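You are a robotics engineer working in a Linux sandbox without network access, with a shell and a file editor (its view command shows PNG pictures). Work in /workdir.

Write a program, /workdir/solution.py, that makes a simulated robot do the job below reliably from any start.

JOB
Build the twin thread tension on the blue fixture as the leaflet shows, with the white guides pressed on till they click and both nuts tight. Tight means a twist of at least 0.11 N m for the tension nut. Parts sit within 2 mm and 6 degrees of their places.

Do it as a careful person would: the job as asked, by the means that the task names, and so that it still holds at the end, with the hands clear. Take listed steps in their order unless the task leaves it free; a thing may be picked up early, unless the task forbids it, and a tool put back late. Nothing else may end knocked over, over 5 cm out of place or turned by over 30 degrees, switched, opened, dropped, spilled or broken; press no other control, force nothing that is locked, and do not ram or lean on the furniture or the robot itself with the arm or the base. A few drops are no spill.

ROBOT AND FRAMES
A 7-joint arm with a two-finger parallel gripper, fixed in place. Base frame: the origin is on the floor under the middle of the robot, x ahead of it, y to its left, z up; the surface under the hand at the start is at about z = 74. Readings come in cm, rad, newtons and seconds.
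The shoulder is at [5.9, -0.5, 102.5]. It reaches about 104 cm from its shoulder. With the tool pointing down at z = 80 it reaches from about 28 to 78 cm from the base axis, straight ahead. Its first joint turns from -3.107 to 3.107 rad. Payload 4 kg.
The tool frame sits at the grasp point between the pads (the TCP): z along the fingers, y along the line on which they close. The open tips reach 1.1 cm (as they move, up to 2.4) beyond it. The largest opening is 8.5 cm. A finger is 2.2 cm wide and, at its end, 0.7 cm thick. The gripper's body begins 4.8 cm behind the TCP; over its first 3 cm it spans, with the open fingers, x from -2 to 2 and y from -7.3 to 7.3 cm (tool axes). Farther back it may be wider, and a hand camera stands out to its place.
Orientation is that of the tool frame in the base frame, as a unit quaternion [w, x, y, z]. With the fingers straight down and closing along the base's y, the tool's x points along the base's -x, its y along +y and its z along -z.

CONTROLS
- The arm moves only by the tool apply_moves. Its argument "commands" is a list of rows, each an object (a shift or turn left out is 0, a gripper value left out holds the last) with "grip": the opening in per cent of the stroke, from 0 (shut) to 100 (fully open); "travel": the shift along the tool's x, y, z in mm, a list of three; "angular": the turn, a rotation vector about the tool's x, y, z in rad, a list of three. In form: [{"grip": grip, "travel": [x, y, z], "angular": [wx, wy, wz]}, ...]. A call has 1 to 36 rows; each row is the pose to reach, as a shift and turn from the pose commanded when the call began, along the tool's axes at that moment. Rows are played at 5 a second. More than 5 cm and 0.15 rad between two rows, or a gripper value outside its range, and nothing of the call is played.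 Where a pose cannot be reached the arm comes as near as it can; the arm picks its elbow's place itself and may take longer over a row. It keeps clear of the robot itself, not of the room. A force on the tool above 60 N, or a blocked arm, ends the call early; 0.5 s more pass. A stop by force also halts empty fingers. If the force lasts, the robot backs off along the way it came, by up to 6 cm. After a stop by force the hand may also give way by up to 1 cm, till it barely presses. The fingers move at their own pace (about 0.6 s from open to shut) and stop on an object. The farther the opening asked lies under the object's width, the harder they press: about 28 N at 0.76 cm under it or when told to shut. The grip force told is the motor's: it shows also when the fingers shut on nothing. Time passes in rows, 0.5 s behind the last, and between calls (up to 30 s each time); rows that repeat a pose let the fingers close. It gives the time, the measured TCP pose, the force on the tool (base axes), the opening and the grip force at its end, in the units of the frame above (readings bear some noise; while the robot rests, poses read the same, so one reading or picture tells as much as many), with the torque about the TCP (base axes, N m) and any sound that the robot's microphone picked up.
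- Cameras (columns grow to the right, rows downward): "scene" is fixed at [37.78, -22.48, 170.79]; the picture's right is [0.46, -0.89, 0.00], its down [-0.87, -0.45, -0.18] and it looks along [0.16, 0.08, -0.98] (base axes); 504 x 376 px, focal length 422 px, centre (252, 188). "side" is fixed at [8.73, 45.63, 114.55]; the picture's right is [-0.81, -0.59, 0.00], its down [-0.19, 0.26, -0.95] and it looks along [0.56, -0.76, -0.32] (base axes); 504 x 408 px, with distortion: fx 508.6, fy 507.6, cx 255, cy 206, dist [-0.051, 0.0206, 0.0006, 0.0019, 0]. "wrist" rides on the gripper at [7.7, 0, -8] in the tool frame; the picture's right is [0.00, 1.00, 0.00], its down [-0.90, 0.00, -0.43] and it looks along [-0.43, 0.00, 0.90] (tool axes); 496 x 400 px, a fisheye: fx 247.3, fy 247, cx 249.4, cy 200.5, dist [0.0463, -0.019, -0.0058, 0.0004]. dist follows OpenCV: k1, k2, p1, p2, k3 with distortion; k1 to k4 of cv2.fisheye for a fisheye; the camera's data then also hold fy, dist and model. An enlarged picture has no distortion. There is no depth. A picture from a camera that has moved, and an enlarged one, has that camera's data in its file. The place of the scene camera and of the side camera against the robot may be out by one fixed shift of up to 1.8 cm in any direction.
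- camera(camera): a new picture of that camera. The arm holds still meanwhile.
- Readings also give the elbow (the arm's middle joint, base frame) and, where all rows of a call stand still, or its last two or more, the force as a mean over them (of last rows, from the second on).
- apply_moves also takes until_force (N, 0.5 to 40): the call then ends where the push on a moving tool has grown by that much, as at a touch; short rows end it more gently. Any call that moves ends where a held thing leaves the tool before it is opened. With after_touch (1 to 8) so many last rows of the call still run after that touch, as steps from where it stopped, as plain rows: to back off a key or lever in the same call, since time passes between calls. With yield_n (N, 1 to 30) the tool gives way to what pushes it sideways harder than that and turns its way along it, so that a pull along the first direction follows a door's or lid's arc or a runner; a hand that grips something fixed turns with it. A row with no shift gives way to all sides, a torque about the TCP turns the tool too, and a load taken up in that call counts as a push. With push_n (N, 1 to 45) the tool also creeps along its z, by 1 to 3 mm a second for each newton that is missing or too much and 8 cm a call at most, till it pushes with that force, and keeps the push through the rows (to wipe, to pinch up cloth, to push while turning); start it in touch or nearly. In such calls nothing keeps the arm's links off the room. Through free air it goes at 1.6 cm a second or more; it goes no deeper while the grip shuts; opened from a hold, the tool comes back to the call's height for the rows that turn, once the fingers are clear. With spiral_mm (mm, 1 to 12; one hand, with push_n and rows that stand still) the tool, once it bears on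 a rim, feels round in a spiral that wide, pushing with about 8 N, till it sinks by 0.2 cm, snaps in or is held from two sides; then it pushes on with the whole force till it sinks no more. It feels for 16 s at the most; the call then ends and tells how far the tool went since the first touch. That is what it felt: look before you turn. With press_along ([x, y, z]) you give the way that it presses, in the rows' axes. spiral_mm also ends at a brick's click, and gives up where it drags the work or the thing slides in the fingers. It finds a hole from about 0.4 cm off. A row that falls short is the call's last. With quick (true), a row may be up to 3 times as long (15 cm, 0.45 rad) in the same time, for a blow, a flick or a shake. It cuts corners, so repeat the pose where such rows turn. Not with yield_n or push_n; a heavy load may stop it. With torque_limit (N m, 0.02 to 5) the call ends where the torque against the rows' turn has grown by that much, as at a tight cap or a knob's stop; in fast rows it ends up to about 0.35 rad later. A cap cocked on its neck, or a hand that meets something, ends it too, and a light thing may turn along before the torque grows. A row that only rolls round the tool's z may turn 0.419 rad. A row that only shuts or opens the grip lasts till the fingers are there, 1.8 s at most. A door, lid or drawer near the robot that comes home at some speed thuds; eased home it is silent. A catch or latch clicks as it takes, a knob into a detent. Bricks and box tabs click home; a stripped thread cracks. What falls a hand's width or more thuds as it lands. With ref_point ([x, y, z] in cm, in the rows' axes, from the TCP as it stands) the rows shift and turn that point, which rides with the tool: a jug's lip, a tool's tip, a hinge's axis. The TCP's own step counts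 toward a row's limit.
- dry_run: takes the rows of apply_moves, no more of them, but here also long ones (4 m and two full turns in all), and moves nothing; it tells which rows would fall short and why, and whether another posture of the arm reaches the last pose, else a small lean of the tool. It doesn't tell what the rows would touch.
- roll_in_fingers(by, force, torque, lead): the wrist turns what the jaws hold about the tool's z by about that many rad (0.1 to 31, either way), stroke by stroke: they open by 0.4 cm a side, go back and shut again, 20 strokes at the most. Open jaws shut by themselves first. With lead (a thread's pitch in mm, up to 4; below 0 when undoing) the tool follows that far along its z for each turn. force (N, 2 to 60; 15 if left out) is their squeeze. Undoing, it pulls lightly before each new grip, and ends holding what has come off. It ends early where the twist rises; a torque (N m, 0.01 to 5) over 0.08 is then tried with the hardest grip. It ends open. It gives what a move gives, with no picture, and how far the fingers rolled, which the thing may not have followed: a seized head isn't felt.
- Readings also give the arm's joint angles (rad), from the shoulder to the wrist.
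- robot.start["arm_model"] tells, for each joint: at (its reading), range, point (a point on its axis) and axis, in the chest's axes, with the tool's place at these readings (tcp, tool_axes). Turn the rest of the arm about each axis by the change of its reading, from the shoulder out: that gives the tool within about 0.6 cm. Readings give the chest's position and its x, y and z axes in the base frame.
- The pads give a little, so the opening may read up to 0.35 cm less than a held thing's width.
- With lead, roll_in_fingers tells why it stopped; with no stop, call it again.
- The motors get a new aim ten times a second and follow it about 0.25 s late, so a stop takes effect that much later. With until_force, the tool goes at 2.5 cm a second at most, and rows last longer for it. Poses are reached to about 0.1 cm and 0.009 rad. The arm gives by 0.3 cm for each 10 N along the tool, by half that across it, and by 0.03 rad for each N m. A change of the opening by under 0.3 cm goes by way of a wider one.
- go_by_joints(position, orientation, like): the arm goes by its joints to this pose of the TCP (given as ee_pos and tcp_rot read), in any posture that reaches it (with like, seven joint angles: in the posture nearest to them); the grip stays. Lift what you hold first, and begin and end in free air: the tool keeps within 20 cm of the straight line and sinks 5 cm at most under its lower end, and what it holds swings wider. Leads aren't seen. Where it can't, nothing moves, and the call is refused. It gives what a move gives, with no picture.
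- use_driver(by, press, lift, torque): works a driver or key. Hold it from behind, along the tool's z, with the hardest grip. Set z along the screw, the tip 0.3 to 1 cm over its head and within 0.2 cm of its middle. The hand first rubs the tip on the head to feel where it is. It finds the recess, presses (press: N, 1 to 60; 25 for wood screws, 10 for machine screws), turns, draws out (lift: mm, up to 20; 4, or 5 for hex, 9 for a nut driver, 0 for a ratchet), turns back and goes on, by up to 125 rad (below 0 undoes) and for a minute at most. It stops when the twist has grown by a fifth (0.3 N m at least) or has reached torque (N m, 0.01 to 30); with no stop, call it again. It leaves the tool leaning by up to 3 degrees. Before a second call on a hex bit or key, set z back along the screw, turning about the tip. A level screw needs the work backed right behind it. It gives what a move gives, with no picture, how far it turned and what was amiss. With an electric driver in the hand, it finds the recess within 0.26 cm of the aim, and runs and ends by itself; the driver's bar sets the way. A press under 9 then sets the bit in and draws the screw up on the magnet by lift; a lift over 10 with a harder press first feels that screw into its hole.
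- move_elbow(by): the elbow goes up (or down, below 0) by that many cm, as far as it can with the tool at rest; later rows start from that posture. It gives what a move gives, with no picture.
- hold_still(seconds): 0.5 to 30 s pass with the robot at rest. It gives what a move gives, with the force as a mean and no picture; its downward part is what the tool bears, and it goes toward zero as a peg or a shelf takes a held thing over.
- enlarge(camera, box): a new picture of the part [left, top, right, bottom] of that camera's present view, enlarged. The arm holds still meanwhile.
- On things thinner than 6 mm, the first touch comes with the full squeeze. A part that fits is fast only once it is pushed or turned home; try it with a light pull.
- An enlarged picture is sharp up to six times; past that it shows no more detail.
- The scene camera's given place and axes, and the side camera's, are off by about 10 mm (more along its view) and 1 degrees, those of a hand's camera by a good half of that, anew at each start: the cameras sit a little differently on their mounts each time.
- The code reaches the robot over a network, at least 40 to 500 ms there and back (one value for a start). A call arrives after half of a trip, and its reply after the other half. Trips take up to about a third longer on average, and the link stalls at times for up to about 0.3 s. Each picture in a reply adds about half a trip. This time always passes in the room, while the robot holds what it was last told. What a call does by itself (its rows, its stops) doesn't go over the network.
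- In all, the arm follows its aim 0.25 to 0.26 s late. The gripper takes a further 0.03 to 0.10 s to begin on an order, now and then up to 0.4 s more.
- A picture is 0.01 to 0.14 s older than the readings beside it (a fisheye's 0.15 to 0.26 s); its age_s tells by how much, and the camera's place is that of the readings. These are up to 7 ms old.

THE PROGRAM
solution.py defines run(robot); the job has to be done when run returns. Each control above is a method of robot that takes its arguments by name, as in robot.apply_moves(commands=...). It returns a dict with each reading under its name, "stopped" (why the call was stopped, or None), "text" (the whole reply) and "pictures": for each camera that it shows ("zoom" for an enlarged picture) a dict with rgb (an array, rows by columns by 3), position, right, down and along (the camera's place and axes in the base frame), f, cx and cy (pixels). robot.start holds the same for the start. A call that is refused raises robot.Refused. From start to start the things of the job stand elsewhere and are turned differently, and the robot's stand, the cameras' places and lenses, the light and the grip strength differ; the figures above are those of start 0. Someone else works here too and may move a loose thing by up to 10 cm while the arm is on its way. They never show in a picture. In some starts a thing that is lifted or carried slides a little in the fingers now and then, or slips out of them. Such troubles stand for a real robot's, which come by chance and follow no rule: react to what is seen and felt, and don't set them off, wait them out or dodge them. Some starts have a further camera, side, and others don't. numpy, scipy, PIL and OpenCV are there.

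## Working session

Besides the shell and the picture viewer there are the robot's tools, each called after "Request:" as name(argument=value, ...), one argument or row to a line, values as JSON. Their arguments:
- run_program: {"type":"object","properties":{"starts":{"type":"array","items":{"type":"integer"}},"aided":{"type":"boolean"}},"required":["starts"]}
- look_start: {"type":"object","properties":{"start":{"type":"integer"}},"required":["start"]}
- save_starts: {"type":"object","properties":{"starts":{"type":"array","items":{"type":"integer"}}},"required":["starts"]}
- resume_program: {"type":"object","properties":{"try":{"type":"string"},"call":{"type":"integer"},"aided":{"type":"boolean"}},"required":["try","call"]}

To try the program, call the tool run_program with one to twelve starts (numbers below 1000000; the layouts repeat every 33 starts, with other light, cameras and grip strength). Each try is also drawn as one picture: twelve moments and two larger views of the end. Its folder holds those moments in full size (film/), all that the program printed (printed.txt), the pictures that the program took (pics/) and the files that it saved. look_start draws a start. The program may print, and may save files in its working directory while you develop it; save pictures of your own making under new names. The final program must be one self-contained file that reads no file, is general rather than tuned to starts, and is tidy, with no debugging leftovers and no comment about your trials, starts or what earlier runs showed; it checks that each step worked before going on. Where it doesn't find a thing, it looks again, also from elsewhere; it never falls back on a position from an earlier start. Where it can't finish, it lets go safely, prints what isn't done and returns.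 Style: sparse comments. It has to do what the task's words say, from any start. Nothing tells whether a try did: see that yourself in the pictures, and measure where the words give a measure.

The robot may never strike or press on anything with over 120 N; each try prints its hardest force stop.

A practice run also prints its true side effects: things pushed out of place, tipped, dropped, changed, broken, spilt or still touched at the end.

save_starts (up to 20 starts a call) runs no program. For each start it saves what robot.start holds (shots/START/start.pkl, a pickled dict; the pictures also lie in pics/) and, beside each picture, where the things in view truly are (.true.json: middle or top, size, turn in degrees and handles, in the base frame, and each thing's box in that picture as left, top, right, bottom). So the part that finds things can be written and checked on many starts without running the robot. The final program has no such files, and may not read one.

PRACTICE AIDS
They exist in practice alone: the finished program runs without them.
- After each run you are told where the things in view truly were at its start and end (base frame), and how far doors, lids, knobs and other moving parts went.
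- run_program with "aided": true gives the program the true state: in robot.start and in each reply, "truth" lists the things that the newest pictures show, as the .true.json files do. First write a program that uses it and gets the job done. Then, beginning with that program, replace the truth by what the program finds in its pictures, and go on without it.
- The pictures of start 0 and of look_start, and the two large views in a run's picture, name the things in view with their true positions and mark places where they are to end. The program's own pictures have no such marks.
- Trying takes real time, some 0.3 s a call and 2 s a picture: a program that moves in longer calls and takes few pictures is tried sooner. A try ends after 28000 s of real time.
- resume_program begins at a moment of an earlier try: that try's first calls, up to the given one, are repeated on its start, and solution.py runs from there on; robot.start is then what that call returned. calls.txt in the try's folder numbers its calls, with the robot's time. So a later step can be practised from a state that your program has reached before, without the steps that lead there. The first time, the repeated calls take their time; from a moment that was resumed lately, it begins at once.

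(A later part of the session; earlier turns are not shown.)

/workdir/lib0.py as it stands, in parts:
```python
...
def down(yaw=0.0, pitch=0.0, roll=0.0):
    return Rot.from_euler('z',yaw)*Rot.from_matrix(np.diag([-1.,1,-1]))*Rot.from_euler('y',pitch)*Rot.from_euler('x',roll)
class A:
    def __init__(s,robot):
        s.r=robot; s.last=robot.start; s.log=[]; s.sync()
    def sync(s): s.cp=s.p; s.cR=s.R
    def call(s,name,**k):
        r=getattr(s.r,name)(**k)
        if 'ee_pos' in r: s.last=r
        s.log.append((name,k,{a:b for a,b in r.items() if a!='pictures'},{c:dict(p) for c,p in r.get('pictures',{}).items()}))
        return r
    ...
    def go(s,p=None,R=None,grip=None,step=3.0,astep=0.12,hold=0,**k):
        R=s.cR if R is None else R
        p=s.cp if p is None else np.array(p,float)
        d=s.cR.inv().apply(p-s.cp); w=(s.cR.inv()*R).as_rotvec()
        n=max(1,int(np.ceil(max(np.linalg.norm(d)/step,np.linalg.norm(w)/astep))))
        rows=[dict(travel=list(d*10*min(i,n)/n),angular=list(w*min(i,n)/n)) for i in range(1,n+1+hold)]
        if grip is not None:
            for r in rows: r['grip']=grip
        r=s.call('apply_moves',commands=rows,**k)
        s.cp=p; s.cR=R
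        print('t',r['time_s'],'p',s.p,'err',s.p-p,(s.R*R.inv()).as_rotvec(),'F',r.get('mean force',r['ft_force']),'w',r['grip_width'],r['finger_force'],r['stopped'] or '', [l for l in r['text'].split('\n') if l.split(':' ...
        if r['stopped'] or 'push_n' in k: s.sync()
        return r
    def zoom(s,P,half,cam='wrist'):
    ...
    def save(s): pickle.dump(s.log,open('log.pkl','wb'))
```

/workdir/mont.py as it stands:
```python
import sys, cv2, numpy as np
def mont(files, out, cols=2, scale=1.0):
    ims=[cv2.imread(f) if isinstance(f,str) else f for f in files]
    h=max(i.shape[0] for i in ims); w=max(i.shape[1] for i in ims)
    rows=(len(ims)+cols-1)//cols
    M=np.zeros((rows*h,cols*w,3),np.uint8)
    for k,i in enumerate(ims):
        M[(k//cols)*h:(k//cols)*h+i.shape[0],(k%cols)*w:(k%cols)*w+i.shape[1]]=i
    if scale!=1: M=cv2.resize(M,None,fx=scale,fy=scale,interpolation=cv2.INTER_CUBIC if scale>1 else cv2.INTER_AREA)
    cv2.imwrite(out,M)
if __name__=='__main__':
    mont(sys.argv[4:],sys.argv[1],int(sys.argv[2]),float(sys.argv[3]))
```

Request:
run_program(
  starts=[0],
)

```text
start 0: the program ran to its end; ended at 52 s after 110 calls; force stops 0; side effects: none; picture: runs/004_start0/film.png
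truly, at the start (base frame, cm): felt washer middle [59.5, 6.7, 76.6], turned -104.0 degrees; felt washer middle [60.8, 12.1, 76.6], turned -104.0 degrees; tension disc middle [63.6, -0.1, 76.6], turned -104.0 degrees; tension disc middle [64.9, 5.4, 76.6], turned -104.0 degrees; tension disc middle [66.2, 10.8, 76.6], turned -104.0 degrees; tension disc middle [58.2, 1.2, 76.6], turned -104.0 degrees; spring cup middle [52.9, -38.9, 76.6], turned -109.0 degrees; spring cup middle [54.8, -33.6, 76.6], turned -109.0 degrees; tension spring middle [56.4, -46.1, 77.1], turned -109.0 degrees; tension spring middle [58.2, -40.8, 77.1], turned -109.0 degrees; stop washer middle [60.1, -35.5, 76.5], turned -109.0 degrees; stop washer middle [51.1, -44.2, 76.5], turned -109.0 degrees; thread guide middle [49.0, 6.6, 74.9], turned -50.0 degrees; thread guide middle [49.6, 0.3, 74.9], turned -4.0 degrees; thread guide middle [67.3, -16.5, 74.9], turned -156.0 degrees; tension nut middle [63.5, -42.6, 77.1], turned -109.0 degrees
truly, at the end (base frame, cm): felt washer middle [59.5, 6.7, 76.6], turned -104.0 degrees; felt washer middle [60.8, 12.1, 76.6], turned -104.0 degrees; tension disc middle [63.6, -0.1, 76.6], turned -104.0 degrees; tension disc middle [64.9, 5.4, 76.6], turned -104.0 degrees; tension disc middle [66.2, 10.8, 76.6], turned -104.0 degrees; tension disc middle [58.2, 1.2, 76.6], turned -104.0 degrees; spring cup middle [52.9, -38.9, 76.6], turned -109.0 degrees; spring cup middle [54.8, -33.6, 76.6], turned -109.0 degrees; tension spring middle [56.4, -46.1, 77.1], turned -109.0 degrees; tension spring middle [58.2, -40.8, 77.1], turned -109.0 degrees; stop washer middle [60.1, -35.5, 76.5], turned -109.0 degrees; stop washer middle [51.1, -44.2,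 76.5], turned -109.0 degrees; thread guide middle [49.0, 6.6, 74.9], turned -50.0 degrees; thread guide middle [49.6, 0.3, 74.9], turned -4.0 degrees; thread guide middle [67.3, -16.5, 74.9], turned -156.0 degrees; tension nut middle [63.5, -42.6, 77.1], turned -109.0 degrees
]
t 5.4 p [ 56.08 -15.92  94.94] err [-0.02  0.08 -0.06] [0. 0. 0.] F [-1.5, 0.9, -0.1] w 8.51 0.0  []
t 6.2 p [ 56.23 -15.97  94.91] err [ 0.03  0.03 -0.09] [0. 0. 0.] F [0.5, 0.3, 0.3] w 8.51 0.1  []
t 7.0 p [ 56.16 -15.9   94.9 ] err [-0.04  0.   -0.1 ] [0. 0. 0.] F [-0.4, -0.9, 0.3] w 8.51 0.1  []
t 7.8 p [ 56.16 -15.91  94.9 ] err [-0.04  0.04 -0.1 ] [0. 0. 0.] F [0.3, -0.4, 0.8] w 8.51 0.1  []
t 8.6 p [ 56.16 -15.91  94.9 ] err [-0.04  0.04  0.  ] [0. 0. 0.] F [0.2, -0.2, 0.2] w 8.51 0.1  []
t 9.4 p [ 56.16 -15.91  94.9 ] err [-0.01  0.04  0.  ] [0. 0. 0.] F [0.2, -0.5, 0.1] w 8.51 0.1  []
t 10.2 p [ 56.16 -15.91  94.9 ] err [-0.01  0.04 -0.03] [0. 0. 0.] F [-0.2, 0.5, 0.0] w 8.51 0.2  []
t 11.0 p [ 57.08 -15.84  94.95] err [-0.09  0.11  0.02] [0.    0.002 0.   ] F [0.9, -0.4, 0.2] w 8.51 0.0  []
t 11.8 p [ 56.1  -15.79  94.82] err [-0.07  0.16 -0.11] [ 0.    -0.002  0.   ] F [-0.2, 0.4, 1.0] w 8.51 0.0  []
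t 12.6 p [ 56.1  -14.92  94.82] err [-0.07  0.03 -0.11] [0. 0. 0.] F [-0.8, 0.1, 0.6] w 8.51 0.0  []
t 13.4 p [ 56.18 -15.03  92.77] err [ 0.01 -0.08 -0.16] [0. 0. 0.] F [0.3, 0.2, -0.5] w 8.51 0.2  []
t 14.6 p [ 58.18 -15.47  87.9 ] err [ 0.18  0.03 -0.1 ] [0.    0.002 0.   ] F [-0.1, 0.4, 0.8] w 8.51 0.0  []
t 17.0 p [ 61.91 -15.65  84.86] err [-0.09 -0.15 -0.14] [0.    0.002 0.   ] F [-0.3, 0.5, -0.1] w 8.51 0.1  []
t 19.6 p [ 56.09 -15.55  90.89] err [ 0.09 -0.05 -0.11] [ 0.    -0.002  0.   ] F [-0.1, 0.6, -0.2] w 8.51 0.0  []
t 22.5 p [ 59.7  -14.33  87.09] err [0.049 0.041 0.09 ] [ 0.001 -0.002  0.001] F [0.4, 0.1, 1.3] w 8.51 0.1  []
t 25.6 p [ 58.76 -13.64  86.99] err [ 0.035 -0.004 -0.01 ] [0.002 0.001 0.001] F [0.3, 0.6, 0.2] w 8.51 0.1  []
t 28.8 p [ 57.67 -13.67  86.97] err [ 0.124 -0.118 -0.03 ] [-0.003  0.002 -0.004] F [-0.4, -0.4, -0.3] w 8.51 0.1  []
t 34.5 p [ 59.93 -16.21  87.04] err [0.088 0.069 0.04 ] [-0.004  0.001  0.001] F [-0.7, -0.2, 0.0] w 8.51 0.0  []
t 37.5 p [ 62.46 -15.51  86.88] err [ 0.034 -0.01  -0.02 ] [-0.     0.001 -0.002] F [1.1, 0.5, -0.3] w 8.51 0.0  []
t 41.0 p [ 57.09 -15.57  88.49] err [-0.168 -0.07   0.032] [-0.002 -0.005  0.002] F [-0.3, -0.5, 0.2] w 8.51 0.1  []
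t 44.0 p [ 60.04 -11.75  88.18] err [ 0.04  -0.144 -0.031] [0.001 0.004 0.001] F [-0.1, 0.4, -0.9] w 8.51 0.1  []
t 47.4 p [ 59.98 -19.45  88.03] err [-0.02  -0.056 -0.181] [ 0.001  0.001 -0.004] F [0.7, 1.1, -0.3] w 8.51 0.0  []
t 51.2 p [ 57.89 -15.78  88.49] err [ 0.077 -0.088  0.007] [-0.001 -0.002  0.003] F [0.2, -0.2, -1.2] w 8.51 0.0  []
```

```bash
cd /workdir; cat runs/004_start0/printed.txt | cut -c1-220
```

```text
t 2.2 p [ 56.08 -15.84  94.93] err [ 0.08  0.16 -0.07] [-0.002  0.002 -0.002] F [0.2, 0.3, -0.2] w 8.51 0.1  []
t 3.2 p [ 56.05 -15.85  94.92] err [ 0.05  0.15 -0.08] [0. 0. 0.] F [0.16, -0.11, -0.13] w 8.51 0.1  []
t 4.6 p [ 56.05 -15.85  94.92] err [ 0.05  0.15 -0.08] [0. 0. 0.] F [0.05, -0.04, 0.17] w 8.51 0.2  []
t 5.4 p [ 56.08 -15.92  94.94] err [-0.02  0.08 -0.06] [0. 0. 0.] F [-1.5, 0.9, -0.1] w 8.51 0.0  []
t 6.2 p [ 56.23 -15.97  94.91] err [ 0.03  0.03 -0.09] [0. 0. 0.] F [0.5, 0.3, 0.3] w 8.51 0.1  []
t 7.0 p [ 56.16 -15.9   94.9 ] err [-0.04  0.   -0.1 ] [0. 0. 0.] F [-0.4, -0.9, 0.3] w 8.51 0.1  []
t 7.8 p [ 56.16 -15.91  94.9 ] err [-0.04  0.04 -0.1 ] [0. 0. 0.] F [0.3, -0.4, 0.8] w 8.51 0.1  []
t 8.6 p [ 56.16 -15.91  94.9 ] err [-0.04  0.04  0.  ] [0. 0. 0.] F [0.2, -0.2, 0.2] w 8.51 0.1  []
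t 9.4 p [ 56.16 -15.91  94.9 ] err [-0.01  0.04  0.  ] [0. 0. 0.] F [0.2, -0.5, 0.1] w 8.51 0.1  []
t 10.2 p [ 56.16 -15.91  94.9 ] err [-0.01  0.04 -0.03] [0. 0. 0.] F [-0.2, 0.5, 0.0] w 8.51 0.2  []
t 11.0 p [ 57.08 -15.84  94.95] err [-0.09  0.11  0.02] [0.    0.002 0.   ] F [0.9, -0.4, 0.2] w 8.51 0.0  []
t 11.8 p [ 56.1  -15.79  94.82] err [-0.07  0.16 -0.11] [ 0.    -0.002  0.   ] F [-0.2, 0.4, 1.0] w 8.51 0.0  []
t 12.6 p [ 56.1  -14.92  94.82] err [-0.07  0.03 -0.11] [0. 0. 0.] F [-0.8, 0.1, 0.6] w 8.51 0.0  []
t 13.4 p [ 56.18 -15.03  92.77] err [ 0.01 -0.08 -0.16] [0. 0. 0.] F [0.3, 0.2, -0.5] w 8.51 0.2  []
t 14.6 p [ 58.18 -15.47  87.9 ] err [ 0.18  0.03 -0.1 ] [0.    0.002 0.   ] F [-0.1, 0.4, 0.8] w 8.51 0.0  []
t 17.0 p [ 61.91 -15.65  84.86] err [-0.09 -0.15 -0.14] [0.    0.002 0.   ] F [-0.3, 0.5, -0.1] w 8.51 0.1  []
t 19.6 p [ 56.09 -15.55  90.89] err [ 0.09 -0.05 -0.11] [ 0.    -0.002  0.   ] F [-0.1, 0.6, -0.2] w 8.51 0.0  []
t 22.5 p [ 59.7  -14.33  87.09] err [0.049 0.041 0.09 ] [ 0.001 -0.002  0.001] F [0.4, 0.1, 1.3] w 8.51 0.1  []
t 25.6 p [ 58.76 -13.64  86.99] err [ 0.035 -0.004 -0.01 ] [0.002 0.001 0.001] F [0.3, 0.6, 0.2] w 8.51 0.1  []
t 28.8 p [ 57.67 -13.67  86.97] err [ 0.124 -0.118 -0.03 ] [-0.003  0.002 -0.004] F [-0.4, -0.4, -0.3] w 8.51 0.1  []
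t 34.5 p [ 59.93 -16.21  87.04] err [0.088 0.069 0.04 ] [-0.004  0.001  0.001] F [-0.7, -0.2, 0.0] w 8.51 0.0  []
t 37.5 p [ 62.46 -15.51  86.88] err [ 0.034 -0.01  -0.02 ] [-0.     0.001 -0.002] F [1.1, 0.5, -0.3] w 8.51 0.0  []
t 41.0 p [ 57.09 -15.57  88.49] err [-0.168 -0.07   0.032] [-0.002 -0.005  0.002] F [-0.3, -0.5, 0.2] w 8.51 0.1  []
t 44.0 p [ 60.04 -11.75  88.18] err [ 0.04  -0.144 -0.031] [0.001 0.004 0.001] F [-0.1, 0.4, -0.9] w 8.51 0.1  []
t 47.4 p [ 59.98 -19.45  88.03] err [-0.02  -0.056 -0.181] [ 0.001  0.001 -0.004] F [0.7, 1.1, -0.3] w 8.51 0.0  []
t 51.2 p [ 57.89 -15.78  88.49] err [ 0.077 -0.088  0.007] [-0.001 -0.002  0.003] F [0.2, -0.2, -1.2] w 8.51 0.0  []
```

```bash
cd /workdir; cat > t1.py <<'EOF'
import pickle, numpy as np, cv2
from mont import mont
L=pickle.load(open('runs/004_start0/log.pkl','rb'))
ims=[]
for name,k,r,P in L:
    if 'zoom' in P and P['zoom']['f']<700: ims.append(P['zoom']['rgb'][:,:,::-1])
mont(ims,'tmp/a.png',4,0.75)
EOF
python3 t1.py
```

```text
(no output)
```

View /workdir/tmp/a.png

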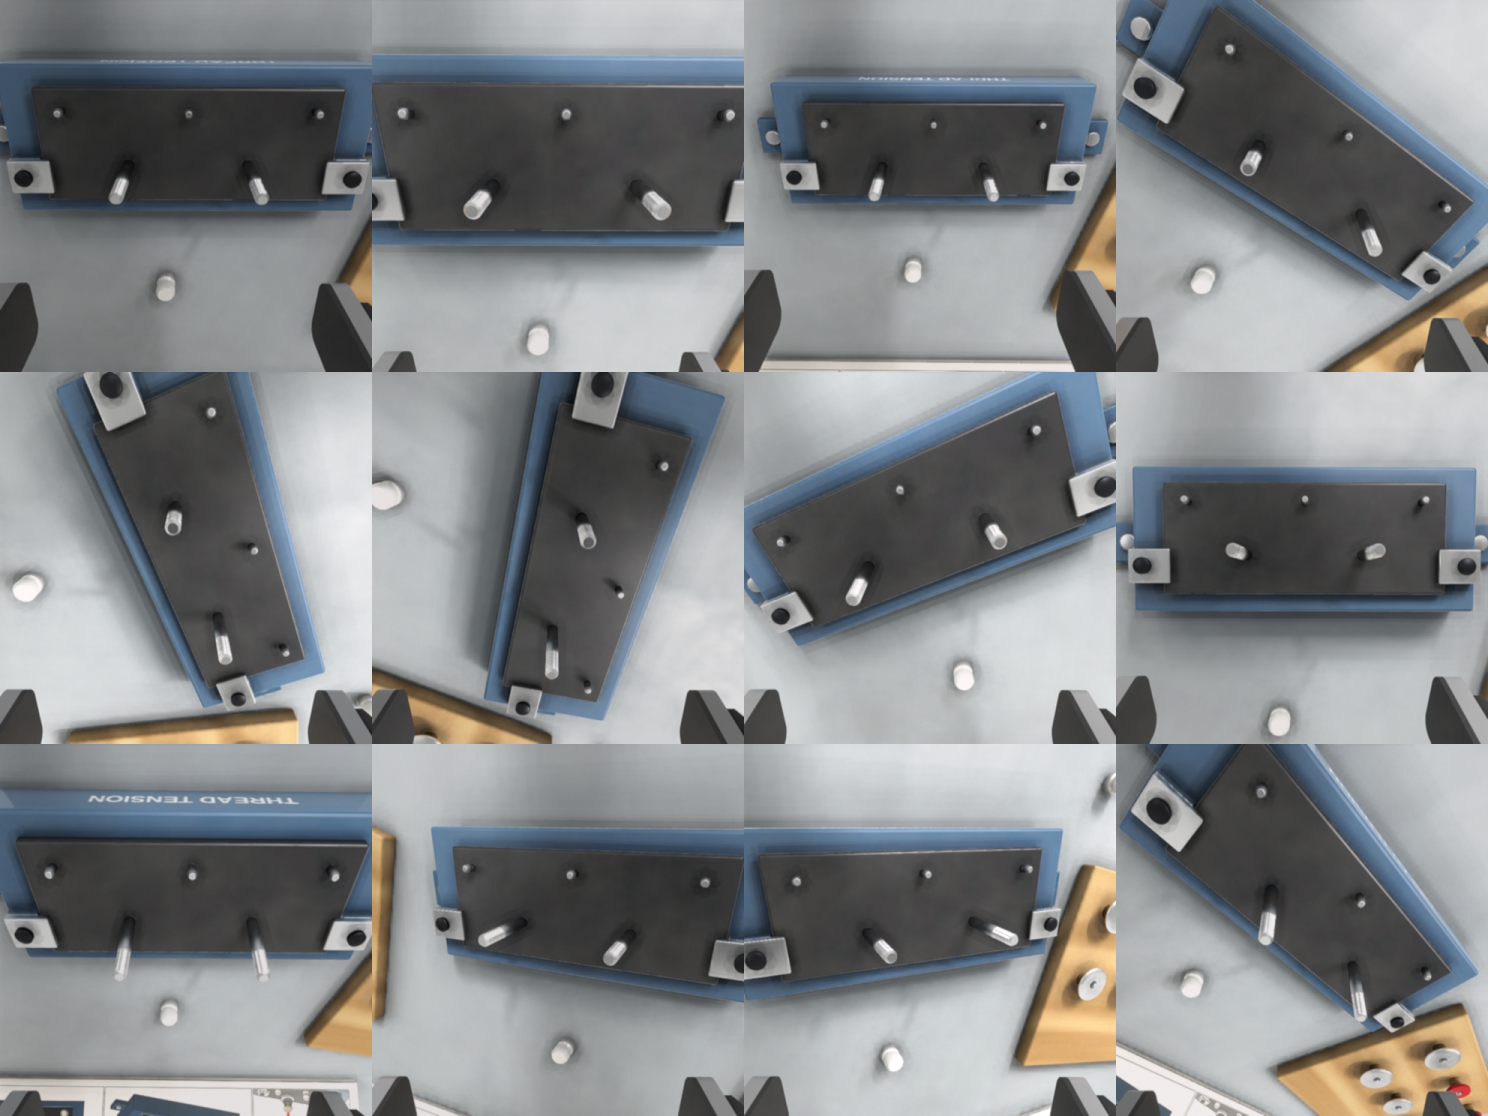

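```bash
cd /workdir; cat > t2.py <<'EOF'
import pickle, numpy as np, cv2
from mont import mont
from scipy.spatial.transform import Rotation as Rot
from scipy.optimize import least_squares
from scipy.ndimage import map_coordinates
np.set_printoptions(precision=3,suppress=True,linewidth=150)
L=pickle.load(open('runs/004_start0/log.pkl','rb'))
G=[];last=None
for name,k,r,P in L:
    if 'ee_pos' in r: last=r
    if 'zoom' in P:
        if P['zoom']['f']<700: G.append([])
        P['zoom']['rd']=last
        G[-1].append(P['zoom'])
M=[[(57,114),(189,115),(320,115),(116,199),(262,198)],[(402,114),(566,115),(729,116),(473,210),(663,212)],[(824,125),(934,125),(1043,125),(875,195),(994,195)],[(1229,49),(1349,136),(1448,209),(1247,170),(1377,251)],
[(211,413),(254,551),(286,652),(173,529),(226,659)],[(664,466),(621,595),(588,691),(589,543),(552,674)],[(780,543),(900,490),(1037,430),(853,599),(1000,541)],[(1184,499),(1305,499),(1426,500),(1232,549),(1379,549)],
[(49,875),(192,876),(335,877),(120,975),(265,976)],[(466,869),(570,875),(705,883),(484,941),(611,958)],[(797,882),(928,874),(1029,869),(891,957),(1013,939)],[(1262,793),(1361,903),(1428,976),(1266,938),(1360,1016)]]
M=(np.array(M)%372+.5)/.75-.5
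def pose(p,h):
    R=np.array([p['right'],p['down'],p['along']]).T
    R=Rot.from_matrix(R).as_matrix()
    return p['position']+R@h[:3], R@Rot.from_rotvec(h[3:6]).as_matrix()
def proj(p,h,X):
    t,R=pose(p,h); c=(X-t)@R
    return c[...,:2]/c[...,2:]*p['f']+[p['cx']-.5,p['cy']-.5]
def res(x):
    return np.concatenate([(proj(g[0],x[:6],x[6:].reshape(5,3))-m).ravel() for g,m in zip(G,M)])
x0=np.r_[np.zeros(6),np.ravel([[56.3,-21.5,78],[56.3,-15.2,78],[56.3,-9,78],[59.5,-18.3,80],[59.5,-12,80]])]
s=least_squares(res,x0); print(s.x[:6],s.x[6:].reshape(5,3),np.sqrt(np.mean(s.fun**2)))
h=s.x[:6];X=s.x[6:].reshape(5,3)
for g in G[:4]:
    for p in g[:3]:
        rd=p['rd'];q=rd['tcp_rot'];Rt=Rot.from_quat([q[1],q[2],q[3],q[0]]).as_matrix()
        t,R=pose(p,np.zeros(6)); print(Rt.T@(t-rd['ee_pos']),(Rt.T@R)[:,2],(Rt.T@R)[:,0],p['f'],p['cx'],p['cy'])
def patch(p,h,C,half=.5,n=100):
    u=np.linspace(-half,half,n); A=np.stack(np.meshgrid(u,u),-1)
    W=np.dstack([C[0]+A[...,1],C[1]+A[...,0],np.full((n,n),C[2])])
    uv=proj(p,h,W).astype(np.float32)
    return cv2.remap(p['rgb'],uv[...,0],uv[...,1],cv2.INTER_CUBIC)[:,:,::-1]
ims=[patch(g[1+i],h,X[i],n=120) for i in range(5) for g in G]
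mont(ims,'tmp/a.png',12,1)
pickle.dump((G,h,X),open('tmp/ba0.pkl','wb'))
EOF
python3 t2.py
```

```text
[ 0.342 -0.432  0.516 -0.008  0.001 -0.   ] [[ 54.368 -21.157  78.092]
 [ 54.383 -14.99   78.11 ]
 [ 54.411  -8.82   78.092]
 [ 57.162 -18.077  81.376]
 [ 57.173 -11.884  81.364]] 0.8121359395079215
[ 7.666 -0.01  -7.955] [-0.43   0.001  0.903] [-0.001  1.    -0.002] 487.7 248.9 261.9
[ 7.666 -0.01  -7.965] [-0.43   0.001  0.903] [-0.001  1.    -0.002] 1277.8 674.9 422.7
[ 7.666 -0.01  -7.965] [-0.43   0.001  0.903] [-0.001  1.    -0.002] 1410.8 226.0 429.3
[ 7.676 -0.01  -7.985] [-0.43   0.001  0.903] [-0.001  1.    -0.001] 454.5 248.9 361.1
[ 7.686 -0.01  -7.985] [-0.43   0.001  0.903] [-0.001  1.    -0.001] 1114.9 745.8 636.9
[ 7.686 -0.01  -7.985] [-0.43   0.001  0.903] [-0.001  1.    -0.001] 1298.5 221.0 689.2
[ 7.634 -0.04  -7.975] [-0.427  0.001  0.904] [-0.001  1.    -0.001] 490.4 248.8 244.0
[ 7.634 -0.03  -7.975] [-0.427  0.001  0.904] [-0.001  1.    -0.002] 1325.3 621.5 367.7
[ 7.624 -0.04  -7.975] [-0.427  0.001  0.904] [-0.001  1.    -0.002] 1421.2 232.1 370.1
[ 7.71  -0.006 -7.975] [-0.429  0.001  0.903] [-0.002  1.    -0.002] 473.0 248.8 311.5
[ 7.704  0.002 -7.975] [-0.429  0.001  0.903] [-0.003  1.    -0.002] 1146.8 564.4 753.0
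[ 7.704  0.002 -7.975] [-0.429  0.001  0.903] [-0.003  1.    -0.002] 1372.5 149.4 526.2
```

View /workdir/tmp/a.png

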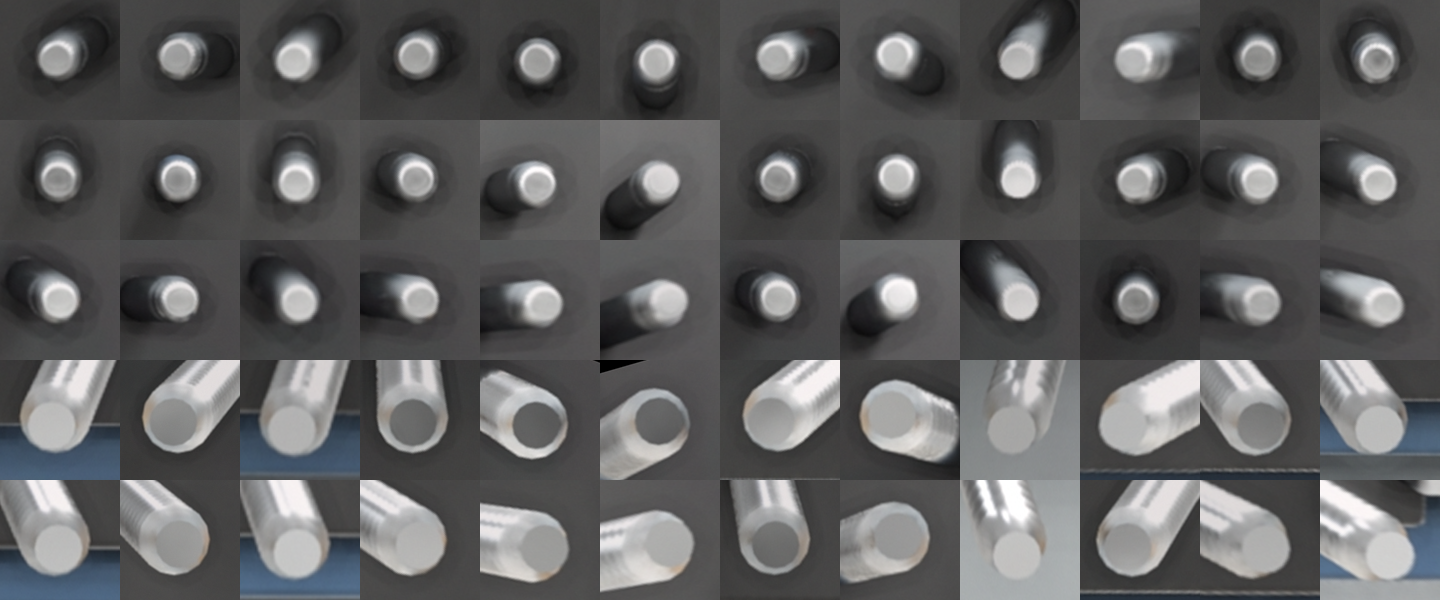

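```bash
cd /workdir; cat > t3.py <<'EOF'
import pickle, numpy as np, cv2
from mont import mont
from scipy.spatial.transform import Rotation as Rot
from scipy.optimize import least_squares
np.set_printoptions(precision=3,suppress=True,linewidth=150)
G,h,X=pickle.load(open('tmp/ba0.pkl','rb'))
def pose(p,h):
    R=np.array([p['right'],p['down'],p['along']]).T
    R=Rot.from_matrix(R).as_matrix()
    return p['position']+R@h[:3], R@Rot.from_rotvec(h[3:6]).as_matrix()
def proj(p,h,X):
    t,R=pose(p,h); c=(X-t)@R
    return c[...,:2]/c[...,2:]*p['f']*(1+(h[6] if len(h)>6 else 0))+[p['cx']-.5,p['cy']-.5]
def patch(p,h,C,half=.5,n=101):
    u=np.linspace(-half,half,n); A=np.stack(np.meshgrid(u,u),-1)
    W=np.dstack([C[0]+A[...,1],C[1]+A[...,0],np.full((n,n),C[2])])
    uv=proj(p,h,W).astype(np.float32)
    return cv2.remap(p['rgb'],uv[...,0],uv[...,1],cv2.INTER_CUBIC)[:,:,::-1]
def find(im,r):
    g=cv2.GaussianBlur(im.astype(np.float32).mean(2),(0,0),0.8)
    gx=cv2.Sobel(g,cv2.CV_32F,1,0);gy=cv2.Sobel(g,cv2.CV_32F,0,1)
    m=np.hypot(gx,gy)+1e-6; w=m/(m+20)
    c2=w*(gx*gx-gy*gy)/m**2; s2=w*2*gx*gy/m**2
    k=int(r+4); y,x=np.mgrid[-k:k+1,-k:k+1].astype(np.float32); d=np.hypot(x,y)+1e-6
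    ring=np.exp(-(d-r)**2/2/.8**2); ring/=ring.sum()
    S=cv2.filter2D(c2,-1,ring*(x*x-y*y)/d**2)+cv2.filter2D(s2,-1,ring*2*x*y/d**2)+cv2.filter2D(w,-1,ring)
    inner=(d<r-3).astype(np.float32); inner/=inner.sum()
    S-=2*cv2.filter2D(w,-1,inner)
    S[:35]=S[-35:]=-9;S[:,:35]=S[:,-35:]=-9
    i,j=np.unravel_index(S.argmax(),S.shape)
    sub=lambda a,b,c:0.5*(a-c)/(a-2*b+c)
    return np.array([i+sub(*S[i-1:i+2,j]),j+sub(*S[i,j-1:j+2])]),S[i,j]
for r in (9,10,11,12,19,20,21):
    ii=range(3) if r<15 else range(3,5)
    print(r,np.mean([find(patch(g[1+i],h,X[i]),r)[1] for g in G for i in ii]))
obs=[];ims=[]
for i in range(5):
    for g in G:
        im=patch(g[1+i],h,X[i]); r=10.5 if i<3 else 20
        c,s=find(im,r)
        W=X[i]+np.r_[(c-50)*.01,0]
        obs.append((g[1+i],i,proj(g[1+i],h,W)))
        im=cv2.resize(im,(120,120)); cv2.circle(im,tuple(np.int32(((c[::-1]+.5)*120/101-.5)*16)),int(r*120/101*16),(0,0,255),1,cv2.LINE_AA,4); ims.append(im)
mont(ims,'tmp/a.png',12,1)
for n in (6,7):
    def res(x):
        Xs=x[n:].reshape(5,3)
        return np.concatenate([(proj(p,x[:n],Xs[i])-uv)/p['f']*np.linalg.norm(Xs[i]-p['position'])*10 for p,i,uv in obs])
    s=least_squares(res,np.r_[h,np.zeros(n-6),X.ravel()],loss='soft_l1',f_scale=.1); print(s.x[:n].round(4)*10,s.x[n:].reshape(5,3),np.sqrt(np.mean(s.fun**2)))
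    print(s.fun.reshape(5,12,2).mean(0).T, s.fun.reshape(5,12,2).std(0).T)
EOF
python3 t3.py
```

```text
9 0.417465
10 0.47618675
11 0.6499882
12 0.80491745
19 1.0833445
20 1.1418275
21 0.99637717
[ 3.535 -3.01   4.415 -0.021  0.017 -0.018] [[ 54.368 -21.187  78.172]
 [ 54.398 -14.998  78.171]
 [ 54.411  -8.803  78.184]
 [ 57.178 -18.109  81.541]
 [ 57.201 -11.903  81.542]] 0.15778636372080299
[[-0.072 -0.046  0.017 -0.018  0.193 -0.056  0.026 -0.056 -0.073 -0.026  0.069  0.036]
 [ 0.025 -0.179 -0.061  0.164 -0.045 -0.152 -0.118  0.221  0.066  0.035 -0.007 -0.004]] [[0.045 0.094 0.038 0.02  0.179 0.097 0.04  0.132 0.255 0.028 0.077 0.065]
 [0.115 0.245 0.027 0.059 0.045 0.215 0.131 0.166 0.141 0.025 0.083 0.175]]
[ 3.552 -2.973  3.631 -0.017  0.015 -0.016  0.072] [[ 54.375 -21.177  78.169]
 [ 54.407 -14.999  78.172]
 [ 54.425  -8.813  78.175]
 [ 57.179 -18.106  81.535]
 [ 57.204 -11.91   81.536]] 0.15262052743489632
[[-0.067 -0.062  0.035 -0.012  0.195 -0.06   0.017 -0.05  -0.078 -0.036  0.084  0.053]
 [ 0.047 -0.129 -0.027  0.173 -0.031 -0.145 -0.098  0.232  0.051  0.017 -0.031 -0.014]] [[0.046 0.099 0.085 0.024 0.19  0.081 0.035 0.108 0.23  0.038 0.076 0.061]
 [0.117 0.235 0.018 0.077 0.056 0.202 0.128 0.184 0.129 0.04  0.09  0.117]]
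```

```bash
cd /workdir; sed -i "s/^        print('t',r\['time_s'\]/        if s.v: print('t',r['time_s']/; s/s.log=\[\]; s.sync()/s.log=[]; s.v=True; s.sync()/" lib0.py; cat lib0.py > solution.py; cat >> solution.py <<'EOF'
def run(robot):
    a=A(robot); a.v=False
    rng=np.random.default_rng(0)
    f=lambda e:'(%4.1f %4.1f %4.1f)'%tuple(e*10)
    for mode in ('direct','reapproach','descend','wiggle'):
        print(mode)
        for k in range(5):
            T=np.array([57,-15,90.])+rng.uniform(-1,1,3)*[4,15,0]
            a.go(T+[0,0,3],down())
            a.go(T+([0,0,1.2] if mode=='descend' else 0))
            out=[]
            if mode=='descend':
                for j in range(6):
                    e=a.p-T; out.append(f(e))
                    a.go(a.cp-[e[0],e[1],.2])
            else:
                for j in range(6):
                    e=a.p-T; out.append(f(e))
                    if mode=='direct': a.go(a.cp-e)
                    else:
                        d=a.cR.inv().apply(-e)*10
                        if mode=='reapproach':
                            rows=[dict(travel=list(d+[0,0,z])) for z in (-8,-8,-4,0)]
                        else:
                            rows=[dict(travel=list(d+z)) for z in ([3,3,-3],[3,3,-3],[1.5,1.5,-1.5],[0,0,0])]
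                        a.call('apply_moves',commands=rows); a.cp=a.cp-e
            print(' '.join(out))
    print('long descent')
    for k in range(4):
        T=np.array([57,-15,90.])+rng.uniform(-1,1,3)*[4,15,0]
        a.go(T+[0,0,3],down()); a.go(T); out=[]
        for j in range(7):
            out.append(f(a.p-a.cp)); a.go(a.cp-[0,0,.5],step=.25)
        print(' '.join(out), a.last['joint angles'])
    a.save()
EOF
```

```text
(no output)
```

Request:
run_program(
  starts=[0],
  aided=true,
)

```text
start 0: the program ran to its end; ended at 220 s after 196 calls; force stops 0; side effects: none; picture: runs/005_start0/film.png
truly, at the start (base frame, cm): felt washer middle [59.5, 6.7, 76.6], turned -104.0 degrees; felt washer middle [60.8, 12.1, 76.6], turned -104.0 degrees; tension disc middle [63.6, -0.1, 76.6], turned -104.0 degrees; tension disc middle [64.9, 5.4, 76.6], turned -104.0 degrees; tension disc middle [66.2, 10.8, 76.6], turned -104.0 degrees; tension disc middle [58.2, 1.2, 76.6], turned -104.0 degrees; spring cup middle [52.9, -38.9, 76.6], turned -109.0 degrees; spring cup middle [54.8, -33.6, 76.6], turned -109.0 degrees; tension spring middle [56.4, -46.1, 77.1], turned -109.0 degrees; tension spring middle [58.2, -40.8, 77.1], turned -109.0 degrees; stop washer middle [60.1, -35.5, 76.5], turned -109.0 degrees; stop washer middle [51.1, -44.2, 76.5], turned -109.0 degrees; thread guide middle [49.0, 6.6, 74.9], turned -50.0 degrees; thread guide middle [49.6, 0.3, 74.9], turned -4.0 degrees; thread guide middle [67.3, -16.5, 74.9], turned -156.0 degrees; tension nut middle [63.5, -42.6, 77.1], turned -109.0 degrees
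truly, at the end (base frame, cm): felt washer middle [59.5, 6.7, 76.6], turned -104.0 degrees; felt washer middle [60.8, 12.1, 76.6], turned -104.0 degrees; tension disc middle [63.6, -0.1, 76.6], turned -104.0 degrees; tension disc middle [64.9, 5.4, 76.6], turned -104.0 degrees; tension disc middle [66.2, 10.8, 76.6], turned -104.0 degrees; tension disc middle [58.2, 1.2, 76.6], turned -104.0 degrees; spring cup middle [52.9, -38.9, 76.6], turned -109.0 degrees; spring cup middle [54.8, -33.6, 76.6], turned -109.0 degrees; tension spring middle [56.4, -46.1, 77.1], turned -109.0 degrees; tension spring middle [58.2, -40.8, 77.1], turned -109.0 degrees; stop washer middle [60.1, -35.5, 76.5], turned -109.0 degrees; stop washer middle [51.1, -44.2, 76.5], turned -109.0 degrees; thread guide middle [49.0, 6.6, 74.9], turned -50.0 degrees; thread guide middle [49.6, 0.3, 74.9], turned -4.0 degrees; thread guide middle [67.3, -16.5, 74.9], turned -156.0 degrees; tension nut middle [63.5, -42.6, 77.1], turned -109.0 degrees
5  0.4) ( 0.1  0.3  0.6) (-0.6  1.1  0.5)
( 0.2  0.8  0.3) ( 0.1  1.0  0.4) ( 0.1 -1.0 -0.3) (-1.0 -1.3 -0.4) ( 0.7  0.5  0.0) (-0.1 -1.0 -0.5)
(-1.8  1.1  0.8) ( 0.7 -0.5 -0.3) ( 0.2  0.0 -0.5) ( 0.2  0.2 -0.3) ( 0.6 -0.5  0.7) ( 0.1  0.5 -0.5)
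reapproach
( 0.3 -1.1 -0.9) ( 0.8 -0.3  0.3) (-0.6  0.9  0.5) ( 0.2 -0.1 -1.3) ( 0.0  0.8  1.4) ( 0.5  0.1  0.7)
( 2.1  1.6  1.9) (-0.5 -1.6 -2.3) (-0.6  0.8  0.5) ( 0.0 -0.3  0.4) (-0.3  0.9 -0.5) (-0.8  0.1  0.0)
(-0.4 -1.6 -0.5) ( 0.3  0.1  0.4) (-0.9  1.5  1.0) ( 1.4  0.0  0.1) (-0.2 -0.7 -2.0) ( 0.1  0.6  0.7)
(-0.2 -1.2  1.3) ( 0.9  0.7 -0.9) (-0.0  0.4 -0.1) (-0.0  1.0  0.6) (-0.1 -0.8 -0.6) (-0.2  0.3 -1.4)
( 2.6 -1.7 -1.6) (-1.9  1.7  1.8) (-0.6 -0.8 -0.2) ( 0.3  0.0  0.3) ( 0.1  1.5 -0.1) (-0.5  0.9 -0.3)
descend
( 0.0 -0.2 10.0) (-0.3 -0.1  8.5) ( 0.6  0.6  7.2) ( 0.8  0.4  6.7) (-0.2 -0.1  4.1) ( 0.1 -1.1  2.9)
( 0.4  0.8 11.6) ( 0.1 -0.8  8.8) ( 0.8  0.9  8.2) (-0.7  0.1  5.2) ( 0.3 -0.5  3.1) ( 0.4 -0.4  1.5)
( 0.7  2.0 11.4) (-0.8 -0.4  8.8) ( 0.3  0.2  7.9) ( 0.3 -0.0  6.5) ( 0.5 -0.0  3.6) (-0.3 -0.9  1.5)
( 1.9  0.3 13.4) ( 0.8  0.1 10.2) (-1.6 -1.1  8.4) ( 1.3  0.0  6.0) (-0.8  0.4  4.0) (-0.8  0.4  1.9)
( 0.3  0.8 12.2) ( 0.3 -0.5 10.2) (-0.0 -0.1  7.8) (-0.3  0.7  6.2) ( 0.3 -0.7  3.7) ( 0.6  0.9  1.9)
wiggle
( 0.2  0.4 -0.8) (-0.3  0.2  0.0) ( 0.9 -0.5  0.4) (-0.3 -0.8  0.8) (-0.1  1.0 -1.2) ( 1.0  0.1  0.2)
(-0.7 -2.3 -2.1) (-0.0  2.2  1.1) ( 0.5  0.9 -0.2) (-0.3  0.4  1.5) (-0.4 -1.7  0.0) ( 0.1  0.3 -0.5)
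(-0.6 -2.7 -0.2) ( 0.6  1.5 -0.3) ( 0.1  0.8  0.9) (-0.3 -1.3 -2.3) ( 1.6  1.8  0.9) (-0.4  0.2  1.4)
( 0.2  0.5 -0.2) (-0.9  0.5 -0.2) ( 0.4 -0.2  0.4) (-0.8 -0.7 -0.4) ( 0.1 -0.8  0.4) ( 0.5  0.5  0.3)
(-0.5  1.3  0.9) (-0.5 -0.4 -1.2) ( 0.6 -1.4  0.9) (-0.4  0.8 -0.6) ( 1.9  0.3  0.1) (-1.8 -0.5  0.5)
long descent
(-0.3 -0.9 -0.1) (-0.6 -0.2 -0.3) (-0.3  0.1 -1.2) ( 0.3  0.5 -1.2) ( 0.3  0.4 -0.6) (-0.1  0.3 -0.4) (-0.6  1.1 -0.1) [-0.206, 0.768, 0.443, 1.374, -0.346, 1.077, -2.438]
( 0.5 -2.3  1.8) ( 0.4 -1.3  1.8) (-0.6 -0.2  0.2) (-0.2 -0.5  0.1) (-0.5  0.2  0.5) (-0.2 -0.8  0.4) (-0.5  0.1 -0.6) [-0.141, 0.777, 0.454, 1.365, -0.356, 1.08, -2.492]
( 0.3  1.8  1.8) ( 0.7  0.8  0.0) ( 0.4  1.9  0.5) ( 0.5  1.7  0.4) ( 0.5  0.4  0.2) (-1.3  0.3 -0.8) ( 0.3 -0.3 -0.6) [0.255, 0.632, 0.459, 1.653, -0.332, 0.935, -2.815]
( 0.1  2.5 -1.1) (-0.6  0.7 -1.0) (-0.3  1.1  0.4) ( 0.1 -0.1 -0.2) ( 0.1 -0.2  0.3) ( 0.1 -0.4  0.2) (-0.0  0.8 -1.0) [0.056, 0.644, 0.456, 1.632, -0.332, 0.944, -2.627]
```

```bash
cd /workdir; cat runs/005_start0/printed.txt | head -12
```

```text
direct
( 0.8  1.6  0.5) (-0.7 -0.5  0.2) (-0.7 -0.2 -0.9) ( 0.5 -0.8 -0.1) (-0.2  0.5 -0.2) ( 0.2 -0.4  0.0)
( 1.0 -1.9 -2.1) (-0.7  1.5  0.6) (-0.1  0.3 -0.3) ( 0.4 -0.7  0.9) (-0.4  0.6 -0.2) ( 0.2 -0.5  0.9)
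( 1.4  0.2  0.2) (-0.2 -0.0 -0.7) (-0.1 -0.0 -0.5) (-1.0 -0.5  0.4) ( 0.1  0.3  0.6) (-0.6  1.1  0.5)
( 0.2  0.8  0.3) ( 0.1  1.0  0.4) ( 0.1 -1.0 -0.3) (-1.0 -1.3 -0.4) ( 0.7  0.5  0.0) (-0.1 -1.0 -0.5)
(-1.8  1.1  0.8) ( 0.7 -0.5 -0.3) ( 0.2  0.0 -0.5) ( 0.2  0.2 -0.3) ( 0.6 -0.5  0.7) ( 0.1  0.5 -0.5)
reapproach
( 0.3 -1.1 -0.9) ( 0.8 -0.3  0.3) (-0.6  0.9  0.5) ( 0.2 -0.1 -1.3) ( 0.0  0.8  1.4) ( 0.5  0.1  0.7)
( 2.1  1.6  1.9) (-0.5 -1.6 -2.3) (-0.6  0.8  0.5) ( 0.0 -0.3  0.4) (-0.3  0.9 -0.5) (-0.8  0.1  0.0)
(-0.4 -1.6 -0.5) ( 0.3  0.1  0.4) (-0.9  1.5  1.0) ( 1.4  0.0  0.1) (-0.2 -0.7 -2.0) ( 0.1  0.6  0.7)
(-0.2 -1.2  1.3) ( 0.9  0.7 -0.9) (-0.0  0.4 -0.1) (-0.0  1.0  0.6) (-0.1 -0.8 -0.6) (-0.2  0.3 -1.4)
( 2.6 -1.7 -1.6) (-1.9  1.7  1.8) (-0.6 -0.8 -0.2) ( 0.3  0.0  0.3) ( 0.1  1.5 -0.1) (-0.5  0.9 -0.3)
```

```bash
cd /workdir; cat >> lib0.py <<'EOF'
def fine(a,T,tol=.04,ztol=.08,n=6):
    v=a.v; a.v=False
    for j in range(n):
        e=a.p-T
        if np.hypot(e[0],e[1])<tol and abs(e[2])<ztol: break
        a.go(a.cp-e*.8)
    a.v=v; print('  fine',j,(a.p-T)*10)
PINS=np.array([[54.368,-21.187,78.17],[54.398,-14.998,78.17],[54.411,-8.803,78.18]])
STUDS=np.array([[57.178,-18.109,81.54],[57.201,-11.903,81.54]])
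TIP=2.4
def pct(w): return float(np.clip(w/8.5*100,0,100))
def pick(a,xy,zt,dia,yaw=0):
    a.go([xy[0],xy[1],87],down(yaw),grip=pct(dia+1.0),step=4.5)
    T=np.array([xy[0],xy[1],zt+TIP])
    a.go(T+[0,0,1.5]); a.go(T,until_force=6); fine(a,T)
    a.zoom(T-[0,0,2],42)
    a.go(grip=0,hold=2)
    a.go(T+[0,0,1.5],step=.75); a.go([xy[0],xy[1],87])
    a.zoom(a.cp-[0,0,2],42)
EOF
cat lib0.py > solution.py; cat >> solution.py <<'EOF'
def run(robot):
    a=A(robot)
    a.go([49,-5,82],down(),grip=pct(2.0),step=4.5)
    a.go([49,-5,77.2]); a.go([49,-5,75.8],step=.1,until_force=3); a.go(hold=2)
    a.go([49,-5,82])
    print('GUIDE')
    pick(a,[49.6,.3],74.7,1.3)
    P=PINS[1]; off=TIP+.7
    a.go([P[0],P[1],87],step=4.5); T=P+[0,0,off+.2]; a.go(T); fine(a,T,.03)
    a.zoom(P,42); a.zoom(P,42,'side')
    for k in range(6):
        r=a.go(a.cp-[0,0,.2],until_force=12,hold=2)
        if r['stopped']: break
    a.zoom(P,42,'side')
    a.go(hold=8,push_n=20)
    a.zoom(P,42,'side')
    a.go(grip=pct(2.2),hold=1); a.go(a.cp+[0,0,7]); a.zoom(P,42,'side')
    print([t for t in a.call('camera',camera='wrist')['truth'] if 'guide' in t['name']])
    S=STUDS[1]
    for name,xy,zt,dia,seat in [('felt',[59.5,6.7],76.25,2.1,77.45),('disc',[58.2,1.2],76.25,2.8,77.8)]:
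        print(name)
        pick(a,xy,zt,dia)
        off=TIP+zt-76.4
        a.go([S[0],S[1],87],step=4.5); T=S+[0,0,off+.2]; a.go(T); fine(a,T,.03)
        a.zoom(S,42); a.zoom(S-[0,0,1.5],42,'side')
        for k in range(12):
            r=a.go(a.cp-[0,0,.4],until_force=5,hold=2)
            if r['stopped']: break
        a.zoom(a.cp-[0,0,2],42); a.zoom(S-[0,0,1.5],42,'side')
        a.go(grip=pct(dia+.8),hold=1); a.go([S[0],S[1],87]); a.zoom(S-[0,0,1.5],42,'side')
        print([t for t in a.call('camera',camera='wrist')['truth'] if abs(t['centre'][1]-S[1])<1])
    a.save()
EOF
```

```text
(no output)
```

Request:
run_program(
  starts=[0],
  aided=true,
)

```text
start 0: the program ran to its end; ended at 106 s after 116 calls; force stops 0; side effects: none; picture: runs/006_start0/film.png
truly, at the start (base frame, cm): felt washer middle [59.5, 6.7, 76.6], turned -104.0 degrees; felt washer middle [60.8, 12.1, 76.6], turned -104.0 degrees; tension disc middle [63.6, -0.1, 76.6], turned -104.0 degrees; tension disc middle [64.9, 5.4, 76.6], turned -104.0 degrees; tension disc middle [66.2, 10.8, 76.6], turned -104.0 degrees; tension disc middle [58.2, 1.2, 76.6], turned -104.0 degrees; spring cup middle [52.9, -38.9, 76.6], turned -109.0 degrees; spring cup middle [54.8, -33.6, 76.6], turned -109.0 degrees; tension spring middle [56.4, -46.1, 77.1], turned -109.0 degrees; tension spring middle [58.2, -40.8, 77.1], turned -109.0 degrees; stop washer middle [60.1, -35.5, 76.5], turned -109.0 degrees; stop washer middle [51.1, -44.2, 76.5], turned -109.0 degrees; thread guide middle [49.0, 6.6, 74.9], turned -50.0 degrees; thread guide middle [49.6, 0.3, 74.9], turned -4.0 degrees; thread guide middle [67.3, -16.5, 74.9], turned -156.0 degrees; tension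 nut middle [63.5, -42.6, 77.1], turned -109.0 degrees
truly, at the end (base frame, cm): felt washer middle [57.2, -11.9, 77.6], turned -109.0 degrees; felt washer middle [60.8, 12.1, 76.6], turned -104.0 degrees; tension disc middle [63.6, -0.1, 76.6], turned -104.0 degrees; tension disc middle [64.9, 5.4, 76.6], turned -104.0 degrees; tension disc middle [66.2, 10.8, 76.6], turned -104.0 degrees; tension disc middle [57.2, -11.9, 77.9], turned -109.0 degrees; spring cup middle [52.9, -38.9, 76.6], turned -109.0 degrees; spring cup middle [54.8, -33.6, 76.6], turned -109.0 degrees; tension spring middle [56.4, -46.1, 77.1], turned -109.0 degrees; tension spring middle [58.2, -40.8, 77.1], turned -109.0 degrees; stop washer middle [60.1, -35.5, 76.5], turned -109.0 degrees; stop washer middle [51.1, -44.2, 76.5], turned -109.0 degrees; thread guide middle [49.0, 6.6, 74.9], turned -50.0 degrees; thread guide middle [54.4, -15.0, 78.3], turned -12.0 degrees; thread guide middle [67.3, -16.5, 74.9], turned -156.0 degrees; tension nut middle [63.5, -42.6, 77.1], turned -109.0 degrees
  0.   ] F [0.8, 1.3, 0.6] w 2.68 28.1  []
t 82.2 p [58.28  1.22 87.23] err [0.08 0.02 0.23] [-0.002 -0.002  0.   ] F [-0.2, 0.5, 0.1] w 2.68 27.8  []
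t 83.5 p [ 57.23 -11.55  86.6 ] err [ 0.029  0.353 -0.4  ] [ 0.002 -0.002  0.002] F [0.5, 0.1, 0.0] w 2.68 27.7  []
t 84.5 p [ 57.1  -11.81  83.73] err [-0.101  0.093 -0.26 ] [-0.002 -0.002  0.   ] F [0.1, -0.3, -0.7] w 2.68 28.4  []
  fine 5 [-0.81  0.23 -0.  ]
t 90.9 p [ 57.21 -11.86  83.58] err [ 0.028  0.097 -0.066] [-0.002 -0.002  0.   ] F [0.5, -0.05, -0.24] w 2.68 27.6  []
t 92.1 p [ 57.18 -11.9   83.18] err [-0.002  0.057 -0.066] [-0.002 -0.002  0.   ] F [0.17, -0.49, -0.02] w 2.68 27.9  []
t 93.3 p [ 57.18 -11.92  82.73] err [-0.002  0.037 -0.116] [-0.002 -0.004  0.   ] F [1.72, 0.16, -0.68] w 2.68 27.7  []
t 94.5 p [ 57.18 -11.93  82.27] err [-0.002  0.027 -0.176] [-0.002 -0.002  0.   ] F [0.63, 0.12, -0.02] w 2.68 27.6  []
t 95.7 p [ 57.18 -11.94  82.1 ] err [-0.002  0.017  0.054] [ 0.    -0.004  0.   ] F [1.68, 0.94, 1.83] w 2.68 27.8  []
t 96.9 p [ 57.22 -11.94  81.68] err [0.038 0.017 0.034] [-0.002 -0.002  0.   ] F [1.71, 0.64, -0.08] w 2.68 27.8  []
t 98.1 p [ 57.21 -11.93  81.34] err [0.028 0.027 0.094] [-0.002 -0.002  0.   ] F [0.82, 0.37, -0.13] w 2.68 27.2  []
t 99.3 p [ 57.2  -11.89  80.88] err [0.018 0.067 0.034] [-0.002 -0.002  0.   ] F [0.72, 0.34, -0.23] w 2.68 27.8  []
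t 100.5 p [ 57.24 -11.94  80.54] err [0.058 0.017 0.094] [ 0.    -0.002  0.   ] F [0.13, 1.37, -0.4] w 2.68 28.6  []
t 101.8 p [ 57.23 -11.96  80.07] err [ 0.048 -0.003  0.024] [-0.002 -0.002  0.   ] F [-0.13, 0.66, 0.1] w 2.68 27.5  []
t 102.8 p [ 57.23 -11.93  79.88] err [0.048 0.027 0.234] [-0.002 -0.002  0.   ] F [-0.2, -1.1, -0.1] w 2.68 27.7 stopped in row 2: the force on the tool changed by as much as was asked; the commanded pose now lies on the row's line, as far along as the tool got ["stopped in row 2: the force on the tool changed by as much as was asked; the commanded pose now lies on the row's line, as far along as the tool got"]
t 104.3 p [ 57.23 -11.93  79.88] err [0. 0. 0.] [0. 0. 0.] F [0.23, -0.11, 0.09] w 3.6 0.1  []
t 105.5 p [ 57.16 -11.93  87.03] err [-0.041 -0.027  0.03 ] [ 0.    -0.002  0.   ] F [0.4, -0.6, 0.9] w 3.6 0.0  []
[{'name': 'felt washer', 'centre': [57.2, -11.9, 77.6], 'size': [2.1, 2.0, 0.4], 'yaw': -109.0, 'tilt': 0, 'foot_top_z': [77.4, 77.7]}, {'name': 'tension disc', 'centre': [57.2, -11.9, 77.9], 'size': [2.8, 2.7, 0.3], 'yaw': -109.0, 'tilt': 0, 'foot_top_z': [77.7, 78.1]}]
```

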